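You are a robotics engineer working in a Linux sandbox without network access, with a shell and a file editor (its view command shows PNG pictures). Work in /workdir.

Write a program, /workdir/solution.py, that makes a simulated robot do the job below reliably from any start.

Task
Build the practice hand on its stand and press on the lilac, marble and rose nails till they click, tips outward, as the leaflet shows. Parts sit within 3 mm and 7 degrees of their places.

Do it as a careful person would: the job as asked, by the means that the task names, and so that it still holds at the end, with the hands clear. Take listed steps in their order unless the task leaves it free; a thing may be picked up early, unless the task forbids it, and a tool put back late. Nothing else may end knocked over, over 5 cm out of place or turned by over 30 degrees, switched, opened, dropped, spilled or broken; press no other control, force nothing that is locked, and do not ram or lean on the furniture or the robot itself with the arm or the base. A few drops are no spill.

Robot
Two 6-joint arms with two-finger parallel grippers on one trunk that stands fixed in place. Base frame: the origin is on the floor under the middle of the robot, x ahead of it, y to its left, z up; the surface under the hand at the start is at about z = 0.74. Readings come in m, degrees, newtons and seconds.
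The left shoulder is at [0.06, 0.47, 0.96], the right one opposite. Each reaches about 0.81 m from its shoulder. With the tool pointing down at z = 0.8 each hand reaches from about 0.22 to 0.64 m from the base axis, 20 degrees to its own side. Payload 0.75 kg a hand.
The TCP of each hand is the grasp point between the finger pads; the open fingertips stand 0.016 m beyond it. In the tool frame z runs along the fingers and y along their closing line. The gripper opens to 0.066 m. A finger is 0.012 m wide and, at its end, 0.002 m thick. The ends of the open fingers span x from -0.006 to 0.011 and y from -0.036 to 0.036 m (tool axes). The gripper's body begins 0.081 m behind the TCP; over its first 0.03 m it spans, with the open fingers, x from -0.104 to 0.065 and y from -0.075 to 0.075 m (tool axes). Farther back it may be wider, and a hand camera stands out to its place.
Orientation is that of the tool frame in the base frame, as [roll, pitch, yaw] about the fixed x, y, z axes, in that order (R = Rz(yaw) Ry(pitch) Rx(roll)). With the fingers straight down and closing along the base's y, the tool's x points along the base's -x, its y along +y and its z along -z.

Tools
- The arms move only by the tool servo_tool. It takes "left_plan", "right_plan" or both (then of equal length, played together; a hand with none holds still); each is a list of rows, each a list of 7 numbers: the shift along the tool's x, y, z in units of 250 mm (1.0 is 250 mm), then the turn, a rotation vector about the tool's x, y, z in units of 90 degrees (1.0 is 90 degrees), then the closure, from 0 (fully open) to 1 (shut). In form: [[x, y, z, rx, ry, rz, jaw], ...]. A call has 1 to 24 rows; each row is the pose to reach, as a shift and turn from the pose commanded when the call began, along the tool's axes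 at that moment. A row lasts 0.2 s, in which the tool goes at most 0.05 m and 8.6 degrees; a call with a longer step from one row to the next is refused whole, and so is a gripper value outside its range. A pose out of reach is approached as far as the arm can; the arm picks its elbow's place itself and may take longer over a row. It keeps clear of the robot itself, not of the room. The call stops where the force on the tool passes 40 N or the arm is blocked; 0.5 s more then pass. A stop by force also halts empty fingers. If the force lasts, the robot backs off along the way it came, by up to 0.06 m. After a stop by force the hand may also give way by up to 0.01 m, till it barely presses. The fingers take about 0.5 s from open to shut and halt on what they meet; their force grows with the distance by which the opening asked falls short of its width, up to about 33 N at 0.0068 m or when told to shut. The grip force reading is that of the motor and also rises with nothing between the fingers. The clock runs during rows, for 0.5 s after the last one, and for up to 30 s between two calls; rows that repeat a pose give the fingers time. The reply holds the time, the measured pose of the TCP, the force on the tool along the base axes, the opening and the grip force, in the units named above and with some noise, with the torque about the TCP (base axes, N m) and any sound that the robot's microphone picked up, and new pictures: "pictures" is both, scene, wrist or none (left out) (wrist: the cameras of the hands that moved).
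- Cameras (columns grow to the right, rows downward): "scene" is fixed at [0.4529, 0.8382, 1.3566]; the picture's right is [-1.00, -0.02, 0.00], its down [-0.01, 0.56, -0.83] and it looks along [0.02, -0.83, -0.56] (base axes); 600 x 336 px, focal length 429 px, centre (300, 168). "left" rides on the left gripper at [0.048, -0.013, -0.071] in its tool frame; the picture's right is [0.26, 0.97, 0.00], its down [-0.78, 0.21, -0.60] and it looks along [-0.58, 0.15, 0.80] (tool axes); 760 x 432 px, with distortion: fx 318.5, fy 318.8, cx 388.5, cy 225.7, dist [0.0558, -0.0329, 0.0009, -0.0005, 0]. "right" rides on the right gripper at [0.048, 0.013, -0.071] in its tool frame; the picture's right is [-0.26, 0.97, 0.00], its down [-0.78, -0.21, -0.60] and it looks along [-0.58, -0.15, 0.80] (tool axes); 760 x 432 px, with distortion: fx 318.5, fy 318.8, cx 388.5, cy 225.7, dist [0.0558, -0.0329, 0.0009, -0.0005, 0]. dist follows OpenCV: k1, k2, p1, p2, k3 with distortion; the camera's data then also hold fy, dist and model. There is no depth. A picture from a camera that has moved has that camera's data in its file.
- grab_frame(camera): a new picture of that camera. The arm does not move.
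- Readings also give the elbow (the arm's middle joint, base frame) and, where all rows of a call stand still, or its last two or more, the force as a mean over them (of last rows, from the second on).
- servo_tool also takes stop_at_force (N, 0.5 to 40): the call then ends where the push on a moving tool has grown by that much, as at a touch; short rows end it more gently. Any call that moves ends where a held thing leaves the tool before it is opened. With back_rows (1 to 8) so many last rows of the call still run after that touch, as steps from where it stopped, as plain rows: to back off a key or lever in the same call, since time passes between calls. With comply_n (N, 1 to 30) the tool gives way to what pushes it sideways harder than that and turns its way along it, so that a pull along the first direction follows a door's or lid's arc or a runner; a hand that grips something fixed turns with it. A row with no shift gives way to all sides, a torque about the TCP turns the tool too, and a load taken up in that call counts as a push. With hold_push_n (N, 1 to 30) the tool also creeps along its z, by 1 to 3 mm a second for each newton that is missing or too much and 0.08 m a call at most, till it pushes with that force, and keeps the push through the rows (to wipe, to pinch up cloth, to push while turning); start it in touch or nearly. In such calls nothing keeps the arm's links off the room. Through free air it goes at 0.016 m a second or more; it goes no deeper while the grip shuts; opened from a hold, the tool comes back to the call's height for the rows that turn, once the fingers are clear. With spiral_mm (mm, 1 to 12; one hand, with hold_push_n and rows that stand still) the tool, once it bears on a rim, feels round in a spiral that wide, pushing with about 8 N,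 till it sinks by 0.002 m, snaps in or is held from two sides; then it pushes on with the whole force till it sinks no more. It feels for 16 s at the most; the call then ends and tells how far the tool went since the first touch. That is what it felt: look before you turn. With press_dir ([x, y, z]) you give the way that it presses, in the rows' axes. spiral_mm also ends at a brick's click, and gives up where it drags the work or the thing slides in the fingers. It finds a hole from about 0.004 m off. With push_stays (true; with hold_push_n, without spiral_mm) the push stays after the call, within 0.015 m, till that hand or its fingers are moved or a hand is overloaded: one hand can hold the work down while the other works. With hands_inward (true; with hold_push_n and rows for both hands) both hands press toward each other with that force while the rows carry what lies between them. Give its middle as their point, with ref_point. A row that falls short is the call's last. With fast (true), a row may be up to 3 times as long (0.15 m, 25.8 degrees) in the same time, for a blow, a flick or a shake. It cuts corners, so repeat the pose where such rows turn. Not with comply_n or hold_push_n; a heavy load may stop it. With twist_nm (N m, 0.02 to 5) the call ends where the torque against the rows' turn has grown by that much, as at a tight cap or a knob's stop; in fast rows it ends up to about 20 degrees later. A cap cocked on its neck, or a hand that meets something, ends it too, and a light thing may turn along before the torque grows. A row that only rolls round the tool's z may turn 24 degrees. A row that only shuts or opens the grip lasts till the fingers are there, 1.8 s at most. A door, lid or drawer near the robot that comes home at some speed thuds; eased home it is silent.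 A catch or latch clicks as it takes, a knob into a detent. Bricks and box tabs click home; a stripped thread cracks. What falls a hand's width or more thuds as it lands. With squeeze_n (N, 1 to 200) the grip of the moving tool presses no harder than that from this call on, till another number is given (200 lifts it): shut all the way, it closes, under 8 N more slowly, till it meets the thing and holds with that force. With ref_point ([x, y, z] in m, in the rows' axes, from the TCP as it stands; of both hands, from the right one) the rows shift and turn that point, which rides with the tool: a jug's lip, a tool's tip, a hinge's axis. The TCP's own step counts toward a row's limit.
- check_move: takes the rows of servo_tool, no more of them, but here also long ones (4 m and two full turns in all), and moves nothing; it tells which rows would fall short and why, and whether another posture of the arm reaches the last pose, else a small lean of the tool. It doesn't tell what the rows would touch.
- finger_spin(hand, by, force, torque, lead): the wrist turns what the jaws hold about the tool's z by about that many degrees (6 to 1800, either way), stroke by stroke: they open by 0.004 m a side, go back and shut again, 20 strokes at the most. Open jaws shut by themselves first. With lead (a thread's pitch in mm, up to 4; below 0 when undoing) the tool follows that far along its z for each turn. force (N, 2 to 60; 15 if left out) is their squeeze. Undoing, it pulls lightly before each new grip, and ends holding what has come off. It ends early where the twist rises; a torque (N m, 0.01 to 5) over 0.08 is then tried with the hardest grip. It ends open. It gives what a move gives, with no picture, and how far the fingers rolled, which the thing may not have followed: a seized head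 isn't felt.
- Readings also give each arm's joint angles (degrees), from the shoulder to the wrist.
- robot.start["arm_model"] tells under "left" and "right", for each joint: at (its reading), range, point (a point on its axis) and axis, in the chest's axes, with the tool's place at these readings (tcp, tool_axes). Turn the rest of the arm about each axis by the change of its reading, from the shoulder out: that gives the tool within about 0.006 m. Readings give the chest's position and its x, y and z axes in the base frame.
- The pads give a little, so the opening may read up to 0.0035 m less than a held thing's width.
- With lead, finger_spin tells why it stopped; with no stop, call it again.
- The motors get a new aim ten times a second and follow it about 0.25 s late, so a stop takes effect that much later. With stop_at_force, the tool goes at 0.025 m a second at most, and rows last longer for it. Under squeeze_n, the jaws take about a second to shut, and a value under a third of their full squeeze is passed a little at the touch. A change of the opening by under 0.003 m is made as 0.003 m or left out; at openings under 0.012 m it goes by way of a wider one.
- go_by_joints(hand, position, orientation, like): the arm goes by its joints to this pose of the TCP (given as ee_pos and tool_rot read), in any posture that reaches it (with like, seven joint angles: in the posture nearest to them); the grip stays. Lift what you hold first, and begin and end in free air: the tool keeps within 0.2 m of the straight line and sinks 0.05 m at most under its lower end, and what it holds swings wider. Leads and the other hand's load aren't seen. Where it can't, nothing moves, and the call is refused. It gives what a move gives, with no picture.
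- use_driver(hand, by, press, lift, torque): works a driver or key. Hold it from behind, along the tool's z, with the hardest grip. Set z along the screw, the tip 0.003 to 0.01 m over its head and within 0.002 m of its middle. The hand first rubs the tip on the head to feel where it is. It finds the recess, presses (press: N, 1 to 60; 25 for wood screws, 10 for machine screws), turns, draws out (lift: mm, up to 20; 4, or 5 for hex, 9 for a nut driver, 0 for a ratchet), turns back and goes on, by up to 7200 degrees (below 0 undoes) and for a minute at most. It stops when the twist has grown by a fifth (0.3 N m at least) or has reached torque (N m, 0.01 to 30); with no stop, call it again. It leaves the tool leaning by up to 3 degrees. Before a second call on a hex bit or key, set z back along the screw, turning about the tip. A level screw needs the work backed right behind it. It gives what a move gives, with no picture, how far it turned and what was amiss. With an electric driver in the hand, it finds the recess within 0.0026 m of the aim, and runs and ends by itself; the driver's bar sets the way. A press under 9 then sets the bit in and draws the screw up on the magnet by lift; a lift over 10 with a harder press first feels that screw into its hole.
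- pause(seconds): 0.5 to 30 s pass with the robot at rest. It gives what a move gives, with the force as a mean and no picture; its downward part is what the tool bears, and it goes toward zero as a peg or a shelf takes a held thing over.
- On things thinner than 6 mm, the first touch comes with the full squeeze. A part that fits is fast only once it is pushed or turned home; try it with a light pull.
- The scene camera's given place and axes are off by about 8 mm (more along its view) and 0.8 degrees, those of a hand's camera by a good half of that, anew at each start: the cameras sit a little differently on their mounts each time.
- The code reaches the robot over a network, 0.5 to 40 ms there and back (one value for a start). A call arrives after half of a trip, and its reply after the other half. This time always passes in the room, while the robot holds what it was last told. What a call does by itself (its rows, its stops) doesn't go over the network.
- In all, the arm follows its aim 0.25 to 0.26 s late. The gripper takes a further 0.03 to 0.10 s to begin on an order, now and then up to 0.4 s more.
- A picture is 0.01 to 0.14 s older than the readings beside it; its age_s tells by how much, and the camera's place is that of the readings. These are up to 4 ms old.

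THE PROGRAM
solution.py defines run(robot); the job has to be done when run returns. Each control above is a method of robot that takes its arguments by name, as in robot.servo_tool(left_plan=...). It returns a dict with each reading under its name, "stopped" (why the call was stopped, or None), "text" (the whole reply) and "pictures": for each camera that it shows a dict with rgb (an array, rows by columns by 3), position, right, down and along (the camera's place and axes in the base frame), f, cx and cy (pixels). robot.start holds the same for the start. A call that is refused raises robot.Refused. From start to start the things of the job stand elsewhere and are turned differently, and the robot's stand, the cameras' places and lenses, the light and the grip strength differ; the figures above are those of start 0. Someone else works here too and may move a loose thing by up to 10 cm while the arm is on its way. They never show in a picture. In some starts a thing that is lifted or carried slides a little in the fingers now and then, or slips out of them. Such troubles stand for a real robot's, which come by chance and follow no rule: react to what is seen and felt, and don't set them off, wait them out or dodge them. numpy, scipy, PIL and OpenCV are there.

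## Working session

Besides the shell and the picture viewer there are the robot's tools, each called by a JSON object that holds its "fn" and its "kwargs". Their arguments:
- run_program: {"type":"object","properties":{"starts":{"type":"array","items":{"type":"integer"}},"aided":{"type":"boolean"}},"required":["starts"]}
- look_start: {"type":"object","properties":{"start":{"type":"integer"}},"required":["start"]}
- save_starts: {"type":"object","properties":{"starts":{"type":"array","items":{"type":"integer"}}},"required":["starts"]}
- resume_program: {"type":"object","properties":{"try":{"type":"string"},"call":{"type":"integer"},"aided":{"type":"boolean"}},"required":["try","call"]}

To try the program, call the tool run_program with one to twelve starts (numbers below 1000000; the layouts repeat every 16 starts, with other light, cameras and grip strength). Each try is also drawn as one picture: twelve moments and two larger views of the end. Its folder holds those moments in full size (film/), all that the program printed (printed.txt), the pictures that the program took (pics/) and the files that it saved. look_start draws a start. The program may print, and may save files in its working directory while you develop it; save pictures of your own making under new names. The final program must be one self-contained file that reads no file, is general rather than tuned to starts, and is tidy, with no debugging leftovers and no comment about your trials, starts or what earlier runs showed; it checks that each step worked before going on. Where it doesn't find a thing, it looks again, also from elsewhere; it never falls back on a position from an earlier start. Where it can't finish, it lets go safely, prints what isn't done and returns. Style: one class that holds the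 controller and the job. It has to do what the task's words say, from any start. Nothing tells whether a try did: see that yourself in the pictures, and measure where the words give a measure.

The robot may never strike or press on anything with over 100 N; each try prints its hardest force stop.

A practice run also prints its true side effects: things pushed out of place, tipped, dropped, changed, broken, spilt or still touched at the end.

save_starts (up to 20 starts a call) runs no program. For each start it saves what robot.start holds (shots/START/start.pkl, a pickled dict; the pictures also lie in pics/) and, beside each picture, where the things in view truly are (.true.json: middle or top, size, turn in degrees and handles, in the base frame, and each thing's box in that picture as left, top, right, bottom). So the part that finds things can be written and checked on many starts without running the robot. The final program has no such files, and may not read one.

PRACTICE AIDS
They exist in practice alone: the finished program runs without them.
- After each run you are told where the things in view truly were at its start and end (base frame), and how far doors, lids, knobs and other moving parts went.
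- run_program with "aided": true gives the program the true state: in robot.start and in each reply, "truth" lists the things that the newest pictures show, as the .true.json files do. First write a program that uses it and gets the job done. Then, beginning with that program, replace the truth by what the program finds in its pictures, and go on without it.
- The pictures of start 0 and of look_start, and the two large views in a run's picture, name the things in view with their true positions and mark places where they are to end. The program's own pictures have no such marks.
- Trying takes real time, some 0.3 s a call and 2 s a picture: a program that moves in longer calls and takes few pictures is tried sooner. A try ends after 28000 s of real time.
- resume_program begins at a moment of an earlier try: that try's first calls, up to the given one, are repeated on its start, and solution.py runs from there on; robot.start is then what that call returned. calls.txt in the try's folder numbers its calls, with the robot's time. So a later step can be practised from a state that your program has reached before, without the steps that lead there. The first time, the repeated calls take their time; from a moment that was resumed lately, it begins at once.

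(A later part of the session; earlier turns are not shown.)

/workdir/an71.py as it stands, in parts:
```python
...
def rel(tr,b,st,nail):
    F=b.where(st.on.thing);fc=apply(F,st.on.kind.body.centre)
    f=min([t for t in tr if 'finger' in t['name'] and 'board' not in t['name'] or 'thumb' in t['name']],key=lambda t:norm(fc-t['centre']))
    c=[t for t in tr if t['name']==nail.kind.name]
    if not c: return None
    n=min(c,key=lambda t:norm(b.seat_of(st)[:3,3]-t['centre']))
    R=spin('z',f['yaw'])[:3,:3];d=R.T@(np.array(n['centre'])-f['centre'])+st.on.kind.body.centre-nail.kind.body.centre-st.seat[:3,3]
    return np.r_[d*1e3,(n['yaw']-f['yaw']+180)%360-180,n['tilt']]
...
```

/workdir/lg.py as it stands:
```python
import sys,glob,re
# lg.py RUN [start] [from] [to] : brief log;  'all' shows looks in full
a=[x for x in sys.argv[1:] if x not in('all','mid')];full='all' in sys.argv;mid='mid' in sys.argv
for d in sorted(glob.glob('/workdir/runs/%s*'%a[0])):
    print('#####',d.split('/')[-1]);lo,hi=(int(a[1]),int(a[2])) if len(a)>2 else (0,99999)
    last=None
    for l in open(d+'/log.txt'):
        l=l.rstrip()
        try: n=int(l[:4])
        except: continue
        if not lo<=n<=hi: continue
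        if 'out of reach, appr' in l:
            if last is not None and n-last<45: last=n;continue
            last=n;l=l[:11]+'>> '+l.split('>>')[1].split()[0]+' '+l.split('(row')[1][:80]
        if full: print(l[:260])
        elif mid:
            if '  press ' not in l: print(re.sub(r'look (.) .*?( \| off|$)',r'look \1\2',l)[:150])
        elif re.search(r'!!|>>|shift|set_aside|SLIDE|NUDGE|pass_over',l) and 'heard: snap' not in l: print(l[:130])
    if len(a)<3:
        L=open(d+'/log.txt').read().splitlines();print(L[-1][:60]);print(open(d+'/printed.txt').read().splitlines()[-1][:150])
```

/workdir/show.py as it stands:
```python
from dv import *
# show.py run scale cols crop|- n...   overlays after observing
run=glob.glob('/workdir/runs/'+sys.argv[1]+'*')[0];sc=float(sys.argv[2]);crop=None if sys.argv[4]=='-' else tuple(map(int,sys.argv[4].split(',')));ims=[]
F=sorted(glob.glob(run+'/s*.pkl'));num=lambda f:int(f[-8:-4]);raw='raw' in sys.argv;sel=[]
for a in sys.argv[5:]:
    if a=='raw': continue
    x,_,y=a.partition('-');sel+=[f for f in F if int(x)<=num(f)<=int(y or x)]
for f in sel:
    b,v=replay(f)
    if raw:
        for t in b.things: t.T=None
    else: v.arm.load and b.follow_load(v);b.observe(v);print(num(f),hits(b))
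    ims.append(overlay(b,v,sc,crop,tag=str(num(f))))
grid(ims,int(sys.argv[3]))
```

View /workdir/v/a.png

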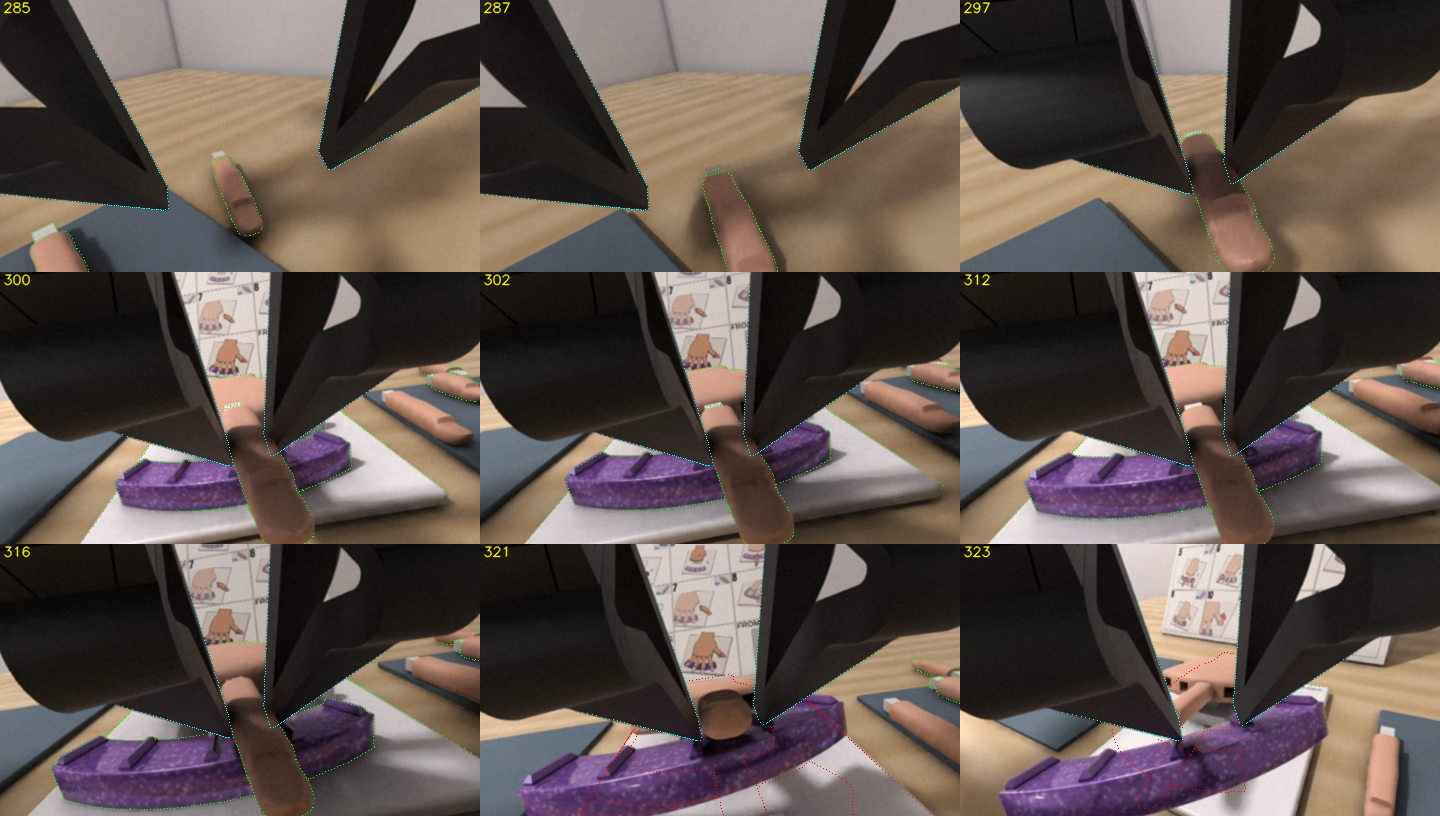

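```bash
cd /workdir && grep -n "thumb nail" runs/066_start86/log.txt | head -5; awk '/== thumb nail failures 0/{f=1} f' runs/066_start86/log.txt | cut -c1-190 | head -32; echo; awk '/== check/{f=1} f' runs/066_start88/log.txt | grep -v "  press\|aligned" | cut -c1-200 | sed 's/ stan.* | / | /' | grep -v "review\|   look . [a-z]" | head -70
```

```text
278: 614 1386s == thumb nail failures 0
297: 648 1455s   !! in install the thumb nail does not sit in its place
301: 652 1464s == thumb nail failures 1
335: 739 1661s == thumb nail failures 2
370: 825 1854s == thumb nail failures 3
 614 1386s == thumb nail failures 0
 614 1386s grasp rose nail right cost 2 lean 24 at [ 375.3 -215.8  758. ] 
 617 1393s   look r rose:0.77/1.0 
 619 1396s   look r rose:0.86/1.0 
 628 1402s   width 12.6 [ 0.  -0.9 -1.2  0.7 -0.1 -0. ]
 628 1403s present
 630 1406s   look r rose:0.85/0.6 
 632 1413s   look r stan:0.62/0.1 crad:0.33/0.4 palm:0.71/0.2 long:0.69/0.4 marb:0.72/0.3 medi:0.81/0.5 lila:0.82/0.5 medi:0.74/0.2 marb:0.72/0.5 shor:0.81/0.3 lila:0.82/1.0 thum:0.78/0.4 ro
 634 1418s   look r stan:0.53/0.1 crad:0.34/0.4 palm:0.71/0.2 long:0.66/0.3 medi:0.78/0.5 lila:0.84/0.6 medi:0.67/0.1 marb:0.62/0.3 shor:0.82/0.3 lila:0.81/1.0 thum:0.64/0.3 rose:0.85/0.6  |
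 638 1428s   aligned  | off [-0.3 -0.1  3.2  0.5 -0.3 -0.1]
 639 1431s   look r crad:0.33/0.4 palm:0.78/0.2 long:0.71/0.2 medi:0.75/0.4 lila:0.85/0.6 marb:0.46/0.2 lila:0.83/0.9 thum:0.10/0.2 rose:0.85/0.6  | off [-0.2 -0.1  3.1  0.4 -0.3 -0.1]
 639 1431s   aligned  | off [-0.2 -0.1  3.1  0.4 -0.3 -0.1]
 640 1437s   look r stan:0.52/0.0 crad:0.31/0.4 palm:0.77/0.2 long:0.70/0.2 medi:0.76/0.5 lila:0.86/0.6 marb:0.50/0.2 lila:0.84/0.8 thum:0.16/0.2 rose:0.85/0.6  | off [-0.2 -0.5  3.2  0.1 -0
 640 1437s   aligned  | off [-0.2 -0.5  3.2  0.1 -0.3 -0.2]
 641 1442s   look r crad:0.28/0.4 palm:0.77/0.2 long:0.73/0.2 medi:0.77/0.5 lila:0.87/0.6 marb:0.52/0.2 lila:0.84/0.8 thum:0.22/0.2 rose:0.85/0.6  | off [-0.2 -0.7  3.2  0.  -0.4 -0.1]
 641 1442s let_go
 646 1450s   look r stan:0.74/0.1 crad:0.31/0.4 palm:0.81/0.6 long:0.69/0.4 marb:0.67/0.3 medi:0.81/0.5 lila:0.84/0.5 medi:0.76/0.2 marb:0.74/0.5 lila:0.87/0.5 thum:0.77/0.5 rose:0.00/1.0  |
 646 1451s review
 648 1455s   look r stan:0.88/0.6 crad:0.69/0.4 palm:0.81/0.7 long:0.82/0.6 marb:0.78/0.9 medi:0.73/0.6 lila:0.80/0.9 medi:0.80/0.6 marb:0.74/0.8 shor:0.86/0.4 thum:0.75/0.6 rose:0.00/1.0  |
 648 1455s   !! in install the thumb nail does not sit in its place
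 648 1455s recover
 648 1455s review
 652 1464s   look l stan:0.87/0.6 crad:0.67/0.5 palm:0.79/0.5 long:0.83/0.7 marb:0.88/0.9 medi:0.79/0.5 medi:0.76/0.6 marb:0.83/0.8 shor:0.70/0.5 lila:0.81/0.6 thum:0.77/0.5 rose:0.00/1.0  |
 652 1464s == thumb nail failures 1
 655 1473s   look r stan:0.87/0.7 crad:0.69/0.6 palm:0.80/0.4 long:0.71/0.7 marb:0.72/0.5 medi:0.71/0.6 lila:0.82/1.0 medi:0.88/0.6 marb:0.87/0.4 shor:0.85/0.6 lila:0.71/0.8 thum:0.77/0.7 
 657 1479s   look r stan:0.72/0.1 crad:0.58/0.3 palm:0.82/0.8 medi:0.76/0.4 shor:0.82/0.3 thum:0.75/0.7 
 660 1487s   look r stan:0.80/0.4 crad:0.64/0.3 palm:0.76/0.3 long:0.78/0.7 marb:0.83/0.9 medi:0.78/0.6 lila:0.80/1.0 medi:0.82/0.4 marb:0.79/0.5 thum:0.71/0.7 
 662 1492s   look r stan:0.78/0.4 crad:0.57/0.4 palm:0.80/0.2 long:0.78/0.5 medi:0.82/0.6 lila:0.75/0.7 medi:0.68/0.6 shor:0.73/0.7 lila:0.74/0.4 
 665 1500s   look l stan:0.87/0.8 crad:0.61/0.6 palm:0.81/0.7 long:0.81/0.6 marb:0.87/0.4 medi:0.77/0.6 lila:0.83/0.9 medi:0.75/0.6 marb:0.77/0.6 shor:0.82/0.6 lila:0.66/0.8 thum:0.80/0.4 
 668 1508s   look r stan:0.88/0.2 palm:0.82/0.2 thum:0.77/0.7 
 671 1516s   look l stan:0.87/0.8 crad:0.61/0.6 palm:0.81/0.7 long:0.76/0.6 marb:0.82/0.7 medi:0.70/0.6 lila:0.85/0.9 medi:0.70/0.6 marb:0.74/0.6 shor:0.77/0.5 lila:0.67/0.7 thum:0.73/0.7 
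 674 1524s   look r stan:0.86/0.1 palm:0.85/0.3 

 829 1992s == check
 837 2007s   look r | off [ 0.3
 837 2007s     cradle bar [ 0.7  0.6 -0.6  0.2 -0.6 -0.3]
 837 2007s     palm [-0.1 -0.3  0.   0.6 -0.1  0.1]
 837 2007s     middle finger [ 0.3 -1.7 -0.5 -0.5 -0.1 -0.3]
 837 2007s     index finger False
 837 2007s     ring finger False
 837 2007s     little finger [ 0.1 -1.  -0.1 -0.3 -1.2  0.9]
 837 2007s     thumb [-0.4 -2.  -1.  -0.2  0.5 -2. ]
 837 2007s     middle nail [-0.3  0.3  1.   0.1  0.6 -1.4]
 837 2007s     ring nail [-1.5 -2.4  1.  -1.2 -0.3 -0.5]
 837 2007s     index nail [-2.1 -2.9  0.6 -1.1  0.3 -2.2]
 837 2007s     little nail [-0.2 -0.8  0.3  0.2 -0.3 -0.7]
 837 2007s     thumb nail [ 0.3 -0.1  0.2 -1.  -0.3  1.5]
 837 2007s == index finger failures 0
 837 2011s grasp medium finger right cost 3 lean 24 at [445.9  31.6 773.7] 
 847 2029s   width 15.4 [-0.1 -0.7 -0.6 -0.1 -0.   0. ]
 849 2037s   look r | off [ 0.3 -0.9 -1.2 -1.
 849 2037s let_go
 854 2048s   look r | off [-0.2 -0.8 -0.9 -0.
 854 2048s == DONE index finger [-0.2 -0.8 -0.1  0.   0.2 -0.3]
 854 2048s == ring finger failures 0
 854 2052s grasp medium finger left cost 0 lean 1 at [438.   74.4 774.9] 
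 869 2073s   width 15.4 [ 0.  -0.2 -1.4 -0.2 -0.   0. ]
 871 2079s   look l | off [ 0.9 -0.1 -0.2  0.
 871 2079s let_go
 876 2088s   look l | off [ 0.8 -0.2 -0.3 -0.4 -0.2  0.1]
 876 2088s == DONE ring finger [ 0.6 -0.1 -0.1 -0.  -0.1  0.2]
 876 2088s == check
 882 2099s   look r | off [ 0.5
 882 2099s     cradle bar [ 0.2  0.4 -0.5  0.7 -0.8 -1. ]
 882 2099s     palm [ 0.7 -0.2  0.4  0.6 -0.3 -0.1]
 882 2099s     middle finger [ 0.2 -1.9 -0.1  0.1  0.2 -1.3]
 882 2099s     index finger [-0.1 -0.7 -0.4 -0.   0.3 -2. ]
 882 2099s     ring finger [ 0.5 -0.5 -0.1 -0.2  0.1 -0.8]
 882 2099s     little finger False
 882 2099s     thumb [-0.4 -1.9 -0.7 -0.5  1.  -2.7]
 882 2099s     middle nail [-0.2  0.1  1.2 -0.8  0.5 -1.2]
 882 2099s     ring nail [-0.5 -0.1  0.3 -1.3  0.1  0.3]
 882 2099s     index nail [-0.3 -0.4  0.7 -1.6  0.8 -0.9]
 882 2099s     little nail [ 0.2 -3.1  1.1 -0.4  0.2  0.2]
 882 2099s     thumb nail [ 0.4 -0.1  0.3 -1.8  0.2  2.1]
 882 2099s == little finger failures 0
 882 2102s grasp short finger left cost 0 lean 1 at [442.4  96.4 774.5] 
 896 2122s   width 13.6 [-0.   0.2  0.2 -0.1  0.  -0. ]
 898 2128s   look l | off [-0.2 -0.5 -0.2 -0.
 898 2128s let_go
 903 2138s   look l | off [-0.1 -0.8 -0.6 -1.
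 903 2138s == DONE little finger [ 0.  -0.7  0.  -0.1 -0.2 -0.2]
 903 2138s == check
 909 2149s   look r | off [ 0.2
 909 2149s     cradle bar [ 0.9  0.8 -0.8  2.4 -0.6 -1. ]
 909 2149s     palm [ 0.7  0.1  0.3  0.6 -0.3  0.2]
 909 2149s     middle finger False
 909 2149s     index finger [-0.4 -0.8 -0.7 -0.9 -0.3 -1.9]
 909 2149s     ring finger [ 0.  -0.6 -0.1 -0.4  0.6 -0.4]
 909 2149s     little finger [ 0.2  0.1  0.1  0.1 -0.7 -0.3]
 909 2149s     thumb False
 909 2149s     middle nail [-1.7 -2.2  1.8 -0.9  0.6 -1.9]
 909 2149s     ring nail [-0.1 -0.2  0.8 -2.2 -0.2  0.5]
 909 2149s     index nail [-0.3 -0.6  0.7 -0.7  1.4 -1. ]
 909 2149s     little nail [-0.4 -0.5  0.6 -0.1  1.6  0.4]
 909 2149s     thumb nail [-2.9 -2.1  0.3 -2.7  1.1 -1.1]
```

```bash
cd /workdir && cat an71.py; for s in 80 83 85 86; do echo "# $s"; grep -B14 "nail does not sit" runs/066_start$s/log.txt | grep "let_go\|| off" | sed -E 's/(look .).*((marb|lila|rose):[0-9.\/]+) +\|/\1 \2 |/' | tail -12 | cut -c1-110; done
```

```text
from dv import *
# every release of a nail: truth just before, truth after
def rel(tr,b,st,nail):
    F=b.where(st.on.thing);fc=apply(F,st.on.kind.body.centre)
    f=min([t for t in tr if 'finger' in t['name'] and 'board' not in t['name'] or 'thumb' in t['name']],key=lambda t:norm(fc-t['centre']))
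    c=[t for t in tr if t['name']==nail.kind.name]
    if not c: return None
    n=min(c,key=lambda t:norm(b.seat_of(st)[:3,3]-t['centre']))
    R=spin('z',f['yaw'])[:3,:3];d=R.T@(np.array(n['centre'])-f['centre'])+st.on.kind.body.centre-nail.kind.body.centre-st.seat[:3,3]
    return np.r_[d*1e3,(n['yaw']-f['yaw']+180)%360-180,n['tilt']]
f=lambda a:' '.join('%4.1f'%x for x in a[:3])+' %3.0f %2.0f'%tuple(a[3:5]) if a is not None else '-'
for d in sorted(glob.glob('runs/'+sys.argv[1]+'*')):
    L=open(d+'/log.txt').read().splitlines();step=None
    for i,l in enumerate(L):
        m=re.search(r'== (\w+ \w+) failures',l)
        if m: step=m.group(1)
        if l.endswith('let_go') and step and 'nail' in step:
            prev=next(x for x in L[i::-1] if ' look ' in x);nxt=next((x for x in L[i:] if ' look ' in x),None)
            b,v=replay(d+'/s%04d.pkl'%int(prev[:4]));st=b.steps[step];nail=v.arm.load
            if nail is None or 'off [' not in prev: continue
            t0=rel(v.truth,b,st,nail);G=inv(b.where(nail))@b.tool(v.arm)@TIP
            b2,v2=replay(d+'/s%04d.pkl'%int(nxt[:4]));t1=rel(v2.truth,b2,b2.steps[step],nail)
            e0=np.array(prev.split('off [')[1][:-1].split(),float)
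            e1=np.array(nxt.split('off [')[1][:-1].split(),float) if 'off [' in nxt else np.zeros(6)
            print(d[-2:],l[:4],step[:6].ljust(6),v.arm.name[0],'tip %4.1f %4.1f'%tuple(G[1:3,3]*1e3),'w%.1f'%v.arm.width,'|est',f(e0[[0,1,2,5,3]]),'|true',f(t0),'|after',f(t1),'|est',f(e1[[0,1,2,5,3]]))
# 80
 694 1576s   look r rose:0.86/0.6 | off [-2.  -2.5 22.6 -0.1 -0.7 -0. ]
 696 1580s   look r rose:0.86/0.6 | off [ 1.2 -1.2  9.  -0.  -0.2 -0.1]
 697 1583s   aligned  | off [-0.  -0.3  3.9  0.2  0.2 -0.2]
 698 1585s   look r rose:0.85/0.6 | off [-0.  -0.2  3.9  0.1  0.5 -0.6]
 698 1585s let_go
 703 1593s   look r rose:0.73/1.0 | off [-0.4 -0.3  1.5  0.1 -0.  -6.8]
 705 1597s   look r rose:0.75/1.0 | off [ 0.1 -0.2  1.8 -0.3 -0.2 -6.6]
# 83
 614 1390s   look l lila:0.71/0.4 | off [-1.2 -3.7 18.6 -0.9 -0.1 -0. ]
 616 1395s   look l lila:0.59/0.3 | off [ 1.5  0.3 11.2 -0.4 -0.2 -0. ]
 622 1408s   aligned  | off [-0.  -1.2  4.4 -0.9  0.5  0.2]
 623 1410s   look l lila:0.78/0.4 | off [ 0.1 -1.6  4.1  0.4  0.5  0.5]
 623 1410s   aligned  | off [ 0.1 -1.6  4.1  0.4  0.5  0.5]
 624 1413s   look l lila:0.76/0.4 | off [ 0.1 -1.5  4.   0.9  0.5  0.7]
 624 1413s let_go
 629 1423s   look l lila:0.75/0.6 | off [-9.1 -8.6  1.5  0.1  0.1  8.8]
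 631 1428s   look l stan:0.85/0.6 crad:0.53/0.5 palm:0.83/0.5 long:0.73/0.7 marb:0.88/1.0 medi:0.69/0.7 lila:0
# 85
 468 1189s   look r stan:0.87/0.6 crad:0.67/0.5 palm:0.84/0.7 long:0.82/0.7 marb:0.80/0.9 medi:0.82/0.8 medi:0
 720 1692s   look r rose:0.86/0.6 | off [ 0.3 -3.4 20.1 -0.2 -0.2  0.7]
 722 1696s   look r rose:0.83/0.6 | off [ 0.3 -0.9  7.9  0.4 -0.   0.2]
 728 1710s   aligned  | off [ 0.  -1.4  3.5  0.2 -0.2 -0. ]
 729 1712s   look r rose:0.82/0.6 | off [ 0.1 -1.7  3.2  1.4 -0.2 -0. ]
 730 1716s   aligned  | off [ 0.1 -1.7  3.4  1.4 -0.1 -0.5]
 731 1719s   look r rose:0.83/0.6 | off [ 0.2 -1.6  3.4  1.8 -0.  -0.5]
 731 1719s   aligned  | off [ 0.2 -1.6  3.4  1.8 -0.  -0.5]
 732 1722s   look r rose:0.85/0.6 | off [ 0.1 -1.5  3.5  2.   0.  -0.6]
 732 1722s let_go
 737 1730s   look r rose:0.75/1.0 | off [ 0.3 -2.3  1.5  0.3 -0.  -2.4]
 739 1734s   look r rose:0.77/1.0 | off [ 0.7 -1.9  1.7  0.1 -0.1 -2.4]
# 86
 632 1413s   look r rose:0.84/0.6 | off [ 0.3 -3.7 21.  -0.2 -0.5  0.6]
 634 1418s   look r rose:0.85/0.6 | off [-0.1 -1.3  9.2  0.2 -0.2  0.2]
 638 1428s   aligned  | off [-0.3 -0.1  3.2  0.5 -0.3 -0.1]
 639 1431s   look r rose:0.85/0.6 | off [-0.2 -0.1  3.1  0.4 -0.3 -0.1]
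 639 1431s   aligned  | off [-0.2 -0.1  3.1  0.4 -0.3 -0.1]
 640 1437s   look r rose:0.85/0.6 | off [-0.2 -0.5  3.2  0.1 -0.3 -0.2]
 640 1437s   aligned  | off [-0.2 -0.5  3.2  0.1 -0.3 -0.2]
 641 1442s   look r rose:0.85/0.6 | off [-0.2 -0.7  3.2  0.  -0.4 -0.1]
 641 1442s let_go
 646 1450s   look r rose:0.00/1.0 | off [-0.2 -0.7  1.5  0.  -0.  -0.1]
 648 1455s   look r rose:0.00/1.0 | off [-0.2 -0.7  1.5  0.  -0.  -0.1]
```

```bash
cd /workdir && python3 an71.py 066 2>&1 | cut -c1-150; sed -n 455,470p <(awk '{print}' runs/066_start85/log.txt) >/dev/null; python3 lg.py 066_start85 425 470 mid | cut -c1-110
```

```text
80  345 middle r tip  5.2  1.1 w12.6 |est -0.3 -0.9  4.4  -0 -0 |true  0.1 -1.1  3.9   0  1 |after  0.2 -1.3  1.9   0  0 |est  0.4 -0.6  1.6  -0  0
80  418 ring n r tip  4.0  1.8 w12.6 |est  0.4 -0.8  3.8  -0 -1 |true -0.0 -0.3  3.9   0  4 |after -0.0 -1.3  1.9  -1  0 |est  0.1 -0.3  1.6  -1  0
80  486 index  r tip  4.1  0.8 w12.6 |est  0.2  0.1  4.7   0  0 |true  1.1  0.5  3.9   1  1 |after -0.2 -2.2  1.9   1  0 |est -0.0 -0.5  1.5   1 -0
80  633 little l tip  2.2  0.9 w12.5 |est -0.2 -0.1  4.7   0 -0 |true -0.8 -0.8  3.9   1  0 |after -0.5 -1.8  1.9   1  0 |est  0.2 -0.8  1.5   1 -0
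80  698 thumb  r tip  3.4  1.1 w12.6 |est -0.0 -0.2  3.9  -1  0 |true  0.2 -0.7  3.9  -1  2 |after -0.1 -1.3  1.9  -7  0 |est -0.4 -0.3  1.5  -7  0
80  730 thumb  r tip  4.0  2.2 w12.6 |est  0.2 -0.9  3.1   0 -0 |true  0.5 -1.3  2.9   2  1 |after -0.1 -1.3  1.9   1  0 |est  0.3 -0.1  1.6   2  0
81  433 middle r tip  3.9  1.9 w12.6 |est  0.0 -0.3  3.1   0  1 |true  0.6 -0.3  2.9   1  1 |after -0.2 -0.3  1.9   0  0 |est  0.2  0.0  1.6   1  0
81  536 ring n l tip  2.0  1.4 w12.2 |est -0.4 -1.4  5.1   0 -1 |true -0.3 -1.9  3.9  -1  1 |after -0.5 -0.9  1.9  -1  0 |est -0.2 -0.3  1.5  -2 -0
81  608 index  r tip  3.6  0.4 w12.7 |est -0.0 -0.5  4.1   0 -1 |true  0.5 -0.7  3.9   0  0 |after -0.7 -1.3  1.9   1  0 |est -0.2 -0.3  1.5   0 -0
81  714 little l tip -0.2  1.5 w12.4 |est  0.2 -1.4  2.8  -0  1 |true -0.1 -1.8  2.9   0  2 |after -0.4 -0.9  1.9   0  0 |est -0.1 -1.1  1.5   3  0
81  776 thumb  r tip  3.5  2.0 w12.4 |est  0.3 -0.8  4.5  -0 -0 |true -0.0 -0.9  3.9  -1  1 |after -0.2 -1.6  1.9   1  0 |est -0.2 -0.3  1.5   1  0
82  427 middle r tip  4.6  2.4 w12.6 |est -0.5 -0.4  4.9  -1  1 |true -0.8 -1.5  4.9   0  3 |after  0.2 -1.6  1.9   1  0 |est  0.2 -0.2  1.6   1  0
82  525 ring n l tip  3.0  1.1 w12.6 |est -0.3 -1.1  3.8  -0 -0 |true -0.9  1.4  3.9   0  1 |after -0.8  0.4  1.9  -1  7 |est -0.8 -0.2  1.7   0  1
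82  590 index  r tip  3.7  1.5 w12.6 |est  0.3 -0.1  4.9  -0 -0 |true  0.5 -0.7  4.9   0  0 |after  0.5 -0.7  1.9   0  0 |est  0.2 -0.1  1.5   0  0
82  699 little l tip  1.9 -0.0 w12.3 |est  0.3 -1.1  5.1  -0  2 |true -0.3 -1.4  3.9  -1  5 |after -0.7 -0.5  1.9  -1  0 |est  0.3  0.2  1.5  -2 -0
82  758 thumb  r tip  3.3  1.9 w12.6 |est -0.1 -0.7  4.0  -0  0 |true -0.5 -1.7  3.9  -1  1 |after -0.5 -1.7  1.9  -1  0 |est -0.2 -0.6  1.5   0 -0
83  348 middle r tip  5.0  2.0 w12.6 |est -0.1 -0.9  5.2  -1  0 |true -1.1 -0.7  4.9   0  2 |after  0.7 -0.9  1.9   1  0 |est  0.5 -0.7  1.6   0  0
83  452 ring n l tip  1.3  1.3 w12.6 |est -0.4 -0.5  3.5  -1 -0 |true -0.5 -1.3  3.9  -2  4 |after -0.5 -1.3  1.9  -2  0 |est -0.3 -0.1  1.5  -3 -0
83  510 index  r tip  4.3  1.1 w12.6 |est -0.2 -0.7  2.9  -1  0 |true  0.1 -0.9  1.9  -1  2 |after  0.1 -0.9  1.9  -1  0 |est -0.1 -0.0  1.6  -0  0
83  624 little l tip  2.7  2.8 w11.8 |est  0.1 -1.5  4.0   1  1 |true  0.4 -2.7  3.9   1  2 |after  0.4 -1.3  1.9  17  0 |est -9.1 -8.6  1.5   9  0
83  665 little l tip  4.1  3.2 w12.4 |est  0.0 -1.6  3.7   0 -3 |true -0.2 -1.3  2.9  -1  2 |after -0.2 -1.3  1.9   0  0 |est -0.3 -0.6  1.6  -2 -0
83  730 thumb  r tip  2.9  1.6 w12.6 |est  0.3  0.1  3.8  -1  1 |true  0.2 -0.7  3.9  -2  2 |after -0.7 -1.3  1.9  -1  0 |est  0.2 -0.6  1.4  -1  0
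85  371 middle r tip  4.3  1.1 w12.6 |est -0.1 -1.2  4.8  -0 -1 |true  0.7 -2.1  4.9   0  2 |after -0.1 -0.9  1.9   0  0 |est -0.1 -1.8  1.5   0 -0
85  461 ring n r tip  4.6  1.9 w12.6 |est -0.2 -0.1  4.6  -0 -1 |true -0.3  1.6  3.9   0  0 |after -1.3  1.5  1.9   0  7 |est -0.9  2.0  1.8  -1  1
85  496 ring n l tip  4.7  3.2 w11.8 |est -0.0 -0.6  3.9   1  4 |true -0.4 -0.5  3.9   1  4 |after  0.7 -1.4  1.9   2  0 |est  0.3 -0.8  1.5   1  0
85  557 index  r tip  4.0  1.4 w12.6 |est -0.2  0.3  4.2   0  1 |true -0.2  0.0  3.9  -1  2 |after  0.3 -1.3  1.9   0  0 |est  0.2 -0.6  1.5  -0  0
85  665 little l tip  2.6  1.8 w12.6 |est -0.6 -0.7  4.8  -0  0 |true -0.5 -1.8  4.9   0  1 |after  0.2 -0.5  1.9   0  0 |est -0.4  0.0  1.5   3  0
85  732 thumb  r tip  4.7  1.1 w12.6 |est  0.1 -1.5  3.5  -1  2 |true  1.5  0.7  2.9   2  3 |after  0.2 -0.7  1.9  -3  0 |est  0.3 -2.3  1.5  -2  0
85  769 thumb  r tip  4.8  2.7 w12.6 |est  0.3 -0.6  4.0  -1 -0 |true  0.2 -0.7  2.9  -1  2 |after  0.2 -1.5  1.9  -1  0 |est  0.7 -0.2  1.6   0  0
86  352 middle r tip  4.2  1.4 w12.6 |est -0.2 -0.6  4.2   0  0 |true -0.3 -0.8  3.9   1  1 |after -0.4 -1.7  1.9   1  0 |est -0.0 -0.3  1.5   0  0
86  412 ring n r tip  4.6  2.3 w12.6 |est -0.0 -0.3  4.5  -0 -2 |true -1.1 -0.5  3.9   0  2 |after -0.4 -0.5  1.9   2  0 |est -0.6  0.3  1.6   2  0
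86  468 index  r tip  4.4  1.1 w12.7 |est  0.5 -1.0  3.6   1 -0 |true  0.8 -0.9  2.9   1  1 |after  0.1 -0.9  1.9   0  0 |est  0.6 -0.3  1.6   1 -0
86  573 little l tip  3.0  1.8 w12.5 |est -0.4 -0.2  2.6   0 -0 |true -0.3 -1.4  2.9   0  3 |after  0.6 -1.1  1.9   0  0 |est -0.7 -0.0  1.5   3  0
86  641 thumb  r tip  4.5  1.9 w12.6 |est -0.2 -0.7  3.2  -0  0 |true -1.5 -1.0  2.9  -2  1 |after -41.0 24.6 -28.1 -101  0 |est -0.2 -0.7  1.5  -0  0
87  390 middle r tip  6.0  0.5 w12.5 |est -0.0 -0.7  4.3  -0  2 |true  0.6 -0.5  1.9   0  5 |after  0.6 -0.5  1.9  -1  0 |est -0.2 -0.3  1.6  -2  0
87  489 ring n l tip  1.6  1.7 w12.2 |est  0.5 -0.8  4.7   0 -0 |true  0.5 -1.3  4.9   0  2 |after  0.4 -0.3  1.9   0  0 |est  0.1 -0.1  1.6   0 -0
87  560 index  r tip  5.0  0.7 w12.8 |est -0.1 -0.3  4.0  -0  1 |true -0.0 -0.4  3.9   1  1 |after -0.3 -1.8  1.9   0  0 |est -0.0 -0.1  1.5   1 -0
87  660 little l tip  3.1  1.5 w12.5 |est -0.1  0.1  4.2  -0  1 |true  0.2 -1.2  4.9   0  2 |after  0.2 -1.2  1.9  -1  0 |est -0.3  0.1  1.5   1  0
87  726 thumb  r tip  4.1  0.6 w12.8 |est -0.4 -0.7  4.1   0  1 |true -1.2 -1.2  4.9   0  1 |after -0.7 -1.3  1.9   2  0 |est  0.0 -1.0  1.5   2  0
88  385 middle r tip  4.5  1.7 w12.5 |est -0.1 -0.8  3.5  -0  0 |true  0.7 -0.9  2.9   1  1 |after  0.5 -1.9  1.9   1  0 |est  0.2 -0.6  1.6   0 -0
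88  512 ring n l tip  1.0 -0.1 w12.8 |est  0.2 -1.0  4.5   0 -1 |true -0.4 -0.5  2.9   1  1 |after  0.6 -0.4  1.9   1  0 |est  0.1 -0.5  1.5  -1 -0
88  580 index  r tip  3.9  1.0 w12.5 |est  0.3 -0.9  4.9   1 -1 |true  0.8 -0.9  3.9   1  1 |after  0.8 -0.9  1.9   1  0 |est  0.5 -0.6  1.6   2 -0
88  723 little l tip  1.0  1.2 w12.1 |est  0.1 -0.8  4.4  -1 -0 |true  0.2 -0.5  3.9  -1  3 |after  0.4 -1.5  1.9  -1  0 |est  0.2 -0.4  1.5  -3 -0
88  789 thumb  r tip  3.1  1.5 w12.5 |est  0.0 -0.7  5.0   0  1 |true  0.5 -1.3  4.9   0  2 |after -0.3 -1.8  1.9   1  0 |est  0.1 -0.7  1.5   1 -0
89  356 middle r tip  3.9  1.0 w12.7 |est  0.1 -1.2  4.4  -1  1 |true -0.2 -0.5  3.9  -1  3 |after  0.6 -0.5  1.9   1  0 |est -0.3 -0.4  1.6   0 -0
89  415 ring n r tip  3.3  1.6 w12.7 |est -0.1 -0.1  4.7  -0  0 |true -0.7 -0.3  3.9   0  1 |after  0.2 -2.3  1.9   0  0 |est -0.0 -2.0  1.4  -1 -0
89  469 index  r tip  5.0  0.5 w12.7 |est -0.0 -0.3  4.3  -1  0 |true -0.1  0.0  3.9  -1  4 |after -0.6 -0.9  1.9   0  0 |est  0.1 -0.1  1.5   0 -0
89  577 little l tip  3.8  1.3 w12.4 |est  0.3 -1.0  4.3   1  1 |true  1.4  0.2  3.9   2  1 |after -0.8 -2.2  1.9   2  0 |est -0.3 -0.7  1.5  -1 -1
89  643 thumb  r tip  4.1  1.4 w12.7 |est  0.5 -0.3  5.2  -1  1 |true  0.7 -0.5  5.9   0  2 |after -0.2 -1.0  1.9   0  0 |est -0.1 -1.0  1.4   1  0
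92  369 middle r tip  3.7  2.0 w12.9 |est -0.3 -1.0  4.0  -0 -1 |true -0.5 -1.3  2.9  -1  1 |after -0.5 -1.3  1.9  -1  0 |est  0.0 -1.7  1.5  -0 -0
92  437 ring n r tip  4.3  0.7 w13.0 |est -0.0 -0.8  4.5   0  1 |true  0.2 -1.0  3.9   1  1 |after  0.2 -1.0  1.9   1  0 |est  0.4 -0.6  1.5   0  0
92  496 index  r tip  3.7  0.9 w13.0 |est  0.2 -0.7  4.3   0  0 |true -0.2 -2.0  2.9   0  1 |after  0.0 -1.0  1.9   0  0 |est  0.5 -0.3  1.5  -0 -0
92  563 little r tip  4.9 -0.3 w13.0 |est -0.1 -0.2  2.9  -1  1 |true  0.6 -0.4  2.9  -1  1 |after  0.6 -0.4  1.9  -1  0 |est  0.0 -0.2  1.5  -2 -0
92  624 thumb  r tip  4.4  0.7 w13.0 |est  0.2 -0.9  3.3   1 -0 |true  0.3 -0.8  1.9   1  2 |after  0.3 -0.8  1.9   1  0 |est  0.3 -0.7  1.5   1 -0
92  689 thumb  l tip -31.1 -3.7 w16.9 |est  0.9 -0.8  0.4   1 -3 |true - |after - |est -0.3 -0.6 -0.5   1 -1
##### 066_start85
 425 1100s review
 428 1110s   look l
 428 1110s == ring nail failures 1
 428 1111s grasp marble nail right cost 10 lean 32 at [ 322.7 -208.3  758. ]
 432 1119s   look r
 434 1121s   look r
 440 1126s   width 12.6 [ 0.  -0.  -0.7  0.9 -0.1 -0. ]
 440 1126s present
 442 1129s   look r
 445 1137s   look r | off [-1.3 -3.8 23.5 -0.2  0.1  0.1]
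 447 1142s   look r | off [ 1.6 -0.   5.4 -0.  -0.6  0.1]
 450 1150s   aligned  | off [ 0.7 -0.5  4.8 -2.1  0.3 -0.3]
 451 1153s   look r | off [ 0.9 -0.7  4.8 -2.5  0.2 -0.2]
 453 1158s   aligned  | off [-0.2 -1.   3.9 -0.  -0.1 -0.1]
 454 1161s   look r | off [ 1.8 -1.   4.3  0.2 -0.3  1.4]
 460 1175s   aligned  | off [ 0.5 -0.6  4.7 -0.5  0.8  0.4]
 461 1178s   look r | off [-0.2 -0.1  4.6 -0.6  0.9 -0.1]
 461 1178s let_go
 466 1185s   look r | off [-0.9  2.   1.8  1.   0.  -0.7]
 466 1185s review
 468 1189s   look r | off [-1.1  1.9  1.9  1.5 -0.  -0.1]
 468 1189s   !! in install the ring nail does not sit in its place
 468 1189s recover
 468 1189s review
```

```bash
cd /workdir && (for r in 049 053 062 065 066; do python3 an71.py $r 2>/dev/null; done) > rel.txt; python3 - <<'P'
import re,numpy as np
R=[]
for l in open('/workdir/rel.txt'):
    p=l.split('|')
    try: e=np.array(p[1].split()[1:],float);t=np.array(p[2].split()[1:],float);a=np.array(p[3].split()[1:],float)
    except: continue
    if len(a)<5 or len(t)<5: continue
    bad=np.hypot(a[0],a[1]+1)>2.3 or abs(a[3])>4.5 or a[4]>3
    R.append((t[2],e[2],bad,np.hypot(a[0],a[1])>8))
    if bad: print(l.rstrip()[:135])
R=np.array(R)
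for z in np.unique(R[:,0].round()): s=R[R[:,0].round()==z];print('true z',z,len(s),s[:,2:].sum(0))
for z in np.arange(2,6.5,.5): s=R[(R[:,1]>=z)&(R[:,1]<z+.5)];print('est z',z,len(s),s[:,2:].sum(0))
P
python3 show.py 066_start86 1.3 3 230,90,600,330 634 641 646 648 652 655 >/dev/null
```

```text
64  625 thumb  r tip  3.7  1.3 w12.5 |est  0.3 -0.0  3.7  -1  0 |true  1.0 -1.0  3.9  -1  1 |after -0.4 -1.5  1.9  -8  0 |est -0.2 -0.0
65  544 index  r tip  4.6  0.8 w12.5 |est  0.6  0.7  4.9   0 -0 |true  0.6  0.6  3.9   0  1 |after  0.9  1.5  1.9   0  0 |est  0.8  1.3
65  632 little l tip  3.1  2.5 w12.2 |est -0.5  0.2  4.5   0  0 |true -1.0 -0.9  3.9  -1  1 |after -1.5 -0.8  1.9 -17  0 |est -0.9  0.1
66  628 little l tip  3.3  2.3 w12.4 |est  0.5  0.6  4.6  -0  1 |true  1.0  0.8  3.9  -2  3 |after -0.5  0.4  1.9  -3  7 |est  0.6  3.4
67  450 ring n l tip  1.2  2.6 w11.9 |est -0.0 -0.1  5.1   0  0 |true  0.6 -0.4  4.9   1  2 |after 45.2 -5.5 -0.1  17  0 |est -0.0 -0.1
68  558 index  r tip  3.8  1.9 w12.5 |est  0.1  0.1  4.7  -0  0 |true  0.2  0.9  3.9  -1  2 |after -0.3  2.2  1.9  -1  7 |est  0.5  1.5
69  458 ring n r tip  4.0  2.1 w12.7 |est -0.2  0.1  3.7   0 -2 |true -0.7 -0.3  3.9   1  2 |after -0.3 -0.3  1.9   6  0 |est -1.6  0.8
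69  599 little l tip  2.2  2.6 w12.2 |est  0.0  0.2  4.0  -0 -0 |true -0.4 -0.5  3.9  -1  2 |after  0.9 -0.0  1.9  52  0 |est  0.0  0.2
70  374 middle r tip  3.9  1.3 w12.4 |est -0.5  0.6  4.0  -0  1 |true -0.2  1.4  2.9   0  2 |after -0.2  1.4  1.9   0  0 |est -0.5  1.4
70  435 ring n r tip  4.3  1.7 w12.4 |est  0.5  0.6  4.5  -0  1 |true  0.1  1.5  3.9   0  1 |after  0.1  1.5  1.9   0  0 |est  0.5  1.4
74  420 ring n l tip  0.9  2.3 w11.9 |est  0.2 -0.7  4.2   0 -1 |true -0.7 -0.6  3.9   0  0 |after -0.7 -0.6  1.9 -11  0 |est -0.3 -0.5
74  469 ring n l tip  4.1  2.6 w11.6 |est  0.1  0.3  3.9  -1  1 |true -0.6  1.9  2.9   1  5 |after -0.6  1.9  1.9   1  7 |est -0.3  2.4
74  666 little l tip  2.6  1.7 w11.9 |est -0.1 -0.1  4.1  -1  1 |true  0.5  2.1  2.9   0  5 |after  0.5  2.1  1.9   0  7 |est -0.4  2.3
77  692 little l tip  3.7  1.2 w13.0 |est  0.0 -1.5  4.9  -0 -2 |true  1.4 -4.4  3.9 -178 174 |after  1.0 -3.5 -0.1 -178 174 |est -0.1 
77  795 little l tip  3.1  0.3 w13.0 |est -0.3 -2.2 21.6  -0 -0 |true  7.0 -9.1  2.9 -165 173 |after 43.7 -55.7 -58.1 -138 174 |est  0.
80  698 thumb  r tip  3.4  1.1 w12.6 |est -0.0 -0.2  3.9  -1  0 |true  0.2 -0.7  3.9  -1  2 |after -0.1 -1.3  1.9  -7  0 |est -0.4 -0.3
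82  525 ring n l tip  3.0  1.1 w12.6 |est -0.3 -1.1  3.8  -0 -0 |true -0.9  1.4  3.9   0  1 |after -0.8  0.4  1.9  -1  7 |est -0.8 -0.2
83  624 little l tip  2.7  2.8 w11.8 |est  0.1 -1.5  4.0   1  1 |true  0.4 -2.7  3.9   1  2 |after  0.4 -1.3  1.9  17  0 |est -9.1 -8.6
85  461 ring n r tip  4.6  1.9 w12.6 |est -0.2 -0.1  4.6  -0 -1 |true -0.3  1.6  3.9   0  0 |after -1.3  1.5  1.9   0  7 |est -0.9  2.0
86  641 thumb  r tip  4.5  1.9 w12.6 |est -0.2 -0.7  3.2  -0  0 |true -1.5 -1.0  2.9  -2  1 |after -41.0 24.6 -28.1 -101  0 |est -0.2 -
true z 2.0 8 [0. 0.]
true z 3.0 29 [5. 2.]
true z 4.0 60 [14.  0.]
true z 5.0 19 [1. 1.]
true z 6.0 2 [0. 0.]
true z 7.0 1 [0. 0.]
est z 2.0 0 [0. 0.]
est z 2.5 7 [0. 0.]
est z 3.0 11 [1. 1.]
est z 3.5 24 [5. 0.]
est z 4.0 33 [5. 0.]
est z 4.5 27 [7. 0.]
est z 5.0 16 [1. 1.]
est z 5.5 0 [0. 0.]
est z 6.0 0 [0. 0.]
```

View /workdir/v/a.png

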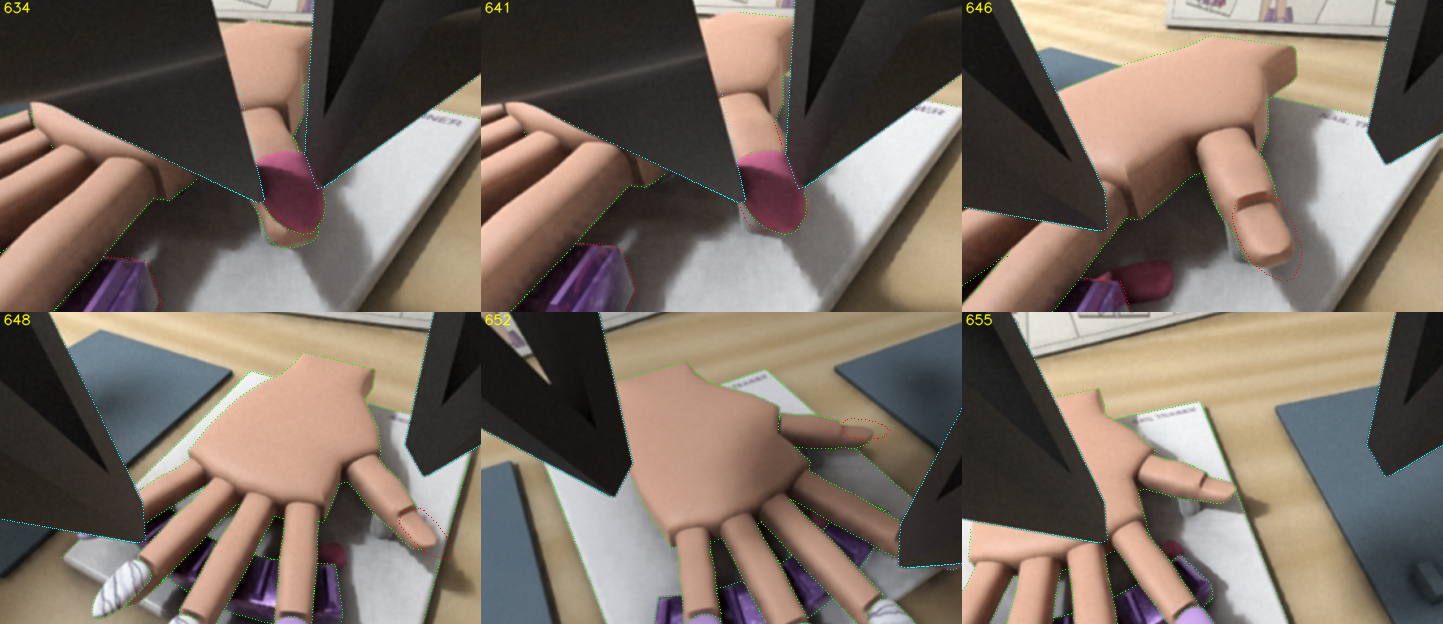

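```bash
cd /workdir && S='s/(look .).*((marb|lila|rose):[0-9.\/]+) +\|/\1 \2 |/'; echo 80; grep -B9 -A1 "did not close" runs/066_start80/log.txt | cut -c1-150; echo 88; grep -B6 "did not close" runs/066_start88/log.txt | cut -c1-150;  grep -B3 "marble nail is not where" runs/066_start88/log.txt | cut -c1-150; echo 85;  grep -B5 "does not get" runs/066_start85/log.txt | cut -c1-150; echo 82; grep -B9 "hand was stopped" runs/066_start82/log.txt | cut -c1-170; grep -h "^ *[0-9]* *[0-9]*s grasp .* nail" runs/066_start*/log.txt | awk '{print $6,$10,$NF=="relay"?"relay":""}' | sort | uniq -c | tr '\n' ';'
```

```text
80
 552 1322s   look r crad:0.64/0.4 long:0.79/0.5 marb:0.76/0.8 medi:0.72/0.5 lila:0.61/0.8 medi:0.78/0.4 marb:0.80/0.5 shor:0.72/0.6 lila:0.81/1.0 
 555 1328s   look r crad:0.76/0.2 long:0.85/0.6 marb:0.79/0.9 medi:0.77/0.3 lila:0.84/0.4 medi:0.85/0.2 lila:0.73/1.0 rose:0.88/1.0 
 558 1337s grasp lilac nail left cost 8 lean 8 at [295.6 -36.1 739.6] 
 563 1348s   look l stan:0.83/0.1 crad:0.57/0.1 long:0.80/0.5 marb:0.85/0.8 medi:0.73/0.6 lila:0.84/1.0 thum:0.82/0.4 lila:0.84/1.0 rose:0.87/1.0 
 565 1351s   look l stan:0.86/0.0 crad:0.76/0.0 medi:0.38/0.1 lila:0.82/0.6 lila:0.73/1.0 rose:0.87/1.0 
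 574 1360s   look l stan:0.88/0.0 lila:0.85/0.3 lila:0.79/1.0 rose:0.87/1.0 
 579 1364s   press l [-0.6  0.7  1.9] [ 3.7 -5.3  0.9]
 580 1365s   press l [-2.1  0.9  2. ] [-3.5  5.9  0.4]
 581 1366s   press l [-1.6  0.6  1.8] [-1.1  1.3  8.2]
 585 1369s   !! in grasp the jaws did not close on the lilac nail as they should
 585 1369s recover
88
 660 1642s   look l crad:0.75/0.1 long:0.81/0.1 medi:0.81/0.2 lila:0.79/1.0 rose:0.87/1.0 
 665 1646s   look l crad:0.73/0.0 lila:0.77/1.0 
 668 1649s   press l [-0.  -0.9  4.6] [-3.1  7.5  1.5]
 669 1650s   press l [-0.4  0.2  3.2] [ 2.3 -4.3  1.8]
 670 1651s   press l [-1.8  1.8  0.6] [-4.8  9.9  4.9]
 671 1652s   press l [-1.7  1.7  0.4] [-1.6  1.9 13.9]
 675 1654s   !! in grasp the jaws did not close on the lilac nail as they should
 461 1223s   look r crad:0.73/0.1 long:0.84/0.3 marb:0.80/0.8 marb:0.84/1.0 lila:0.88/1.0 rose:0.88/1.0 
 464 1232s grasp marble nail left cost 8 lean 6 at [293.4 -39.4 739.8] 
 469 1244s   look l crad:0.67/0.2 long:0.74/0.5 marb:0.86/0.5 marb:0.86/1.0 lila:0.85/1.0 lila:0.87/1.0 rose:0.87/1.0 
 469 1244s   !! in grasp the marble nail is not where it was
85
 420 1097s    >> right hand out of reach, approached as far as the arm can: row 1 (row 1: the arm would meet the robot's body; short by 0.007 m and 1.
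 421 1097s    >> right hand out of reach, approached as far as the arm can: row 1 (row 1: the arm would meet the robot's body; short by 0.007 m and 1.
 422 1098s    >> right hand out of reach, approached as far as the arm can: row 1 (row 1: the arm would meet the robot's body; short by 0.007 m and 1.
 423 1098s    >> right hand out of reach, approached as far as the arm can: row 1 (row 1: the arm would meet the robot's body; short by 0.007 m and 1.
 424 1099s    >> right hand out of reach, approached as far as the arm can: row 1 (row 1: the arm would meet the robot's body; short by 0.007 m and 1.
 424 1099s   !! in grasp the right hand does not get to its place
82
 776 1782s   press l [0.2 0.5 0.4] [11.  -7.7 26.9]
 780 1792s   look r stan:0.68/0.1 crad:0.44/0.2 palm:0.45/0.1 long:0.66/0.2 medi:0.78/0.1 marb:0.42/0.2 medi:0.66/0.3 lila:0.81/0.2 lila:0.81/0.9 thum:0.43/0.3 rose:0.81/
 784 1807s   press r [-0.3 -1.6 -1.9] [-2.9 -3.1  2.2]
 785 1810s   press r [-0.7 -1.9 -2.5] [-0.4 -0.7  5.8]
 786 1813s   press r [-0.7 -1.8 -3.4] [-0.2 -0.8 10.9]
 787 1817s   press r [-0.7 -1.5 -4.3] [ 1.5  1.1 20. ]
 788 1821s   press r [-1.1 -1.6 -4.7] [-1.  -2.  25.3]
 789 1824s   press r [-1.3 -1.4 -5. ] [-0.9 -0.9 31.8]
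 790 1827s    >> heard: snap | stopped in row 6 (right hand): the force on the tool passed its limit at 40 N (the readings are from after the stop); the commanded pose is
 790 1827s   !! in press the right hand was stopped
      1 left 1 ;      1 left 16 ;      1 left 24 ;      1 left 26 ;      2 left 6 ;      2 left 7 ;     11 left 8 ;      9 right 0 relay;      4 right 1 relay;      2 right 16 ;     23 right 24 ;      2 right 25 ;     10 right 32 ;      2 right 40 ;      1 right 8 relay;
```

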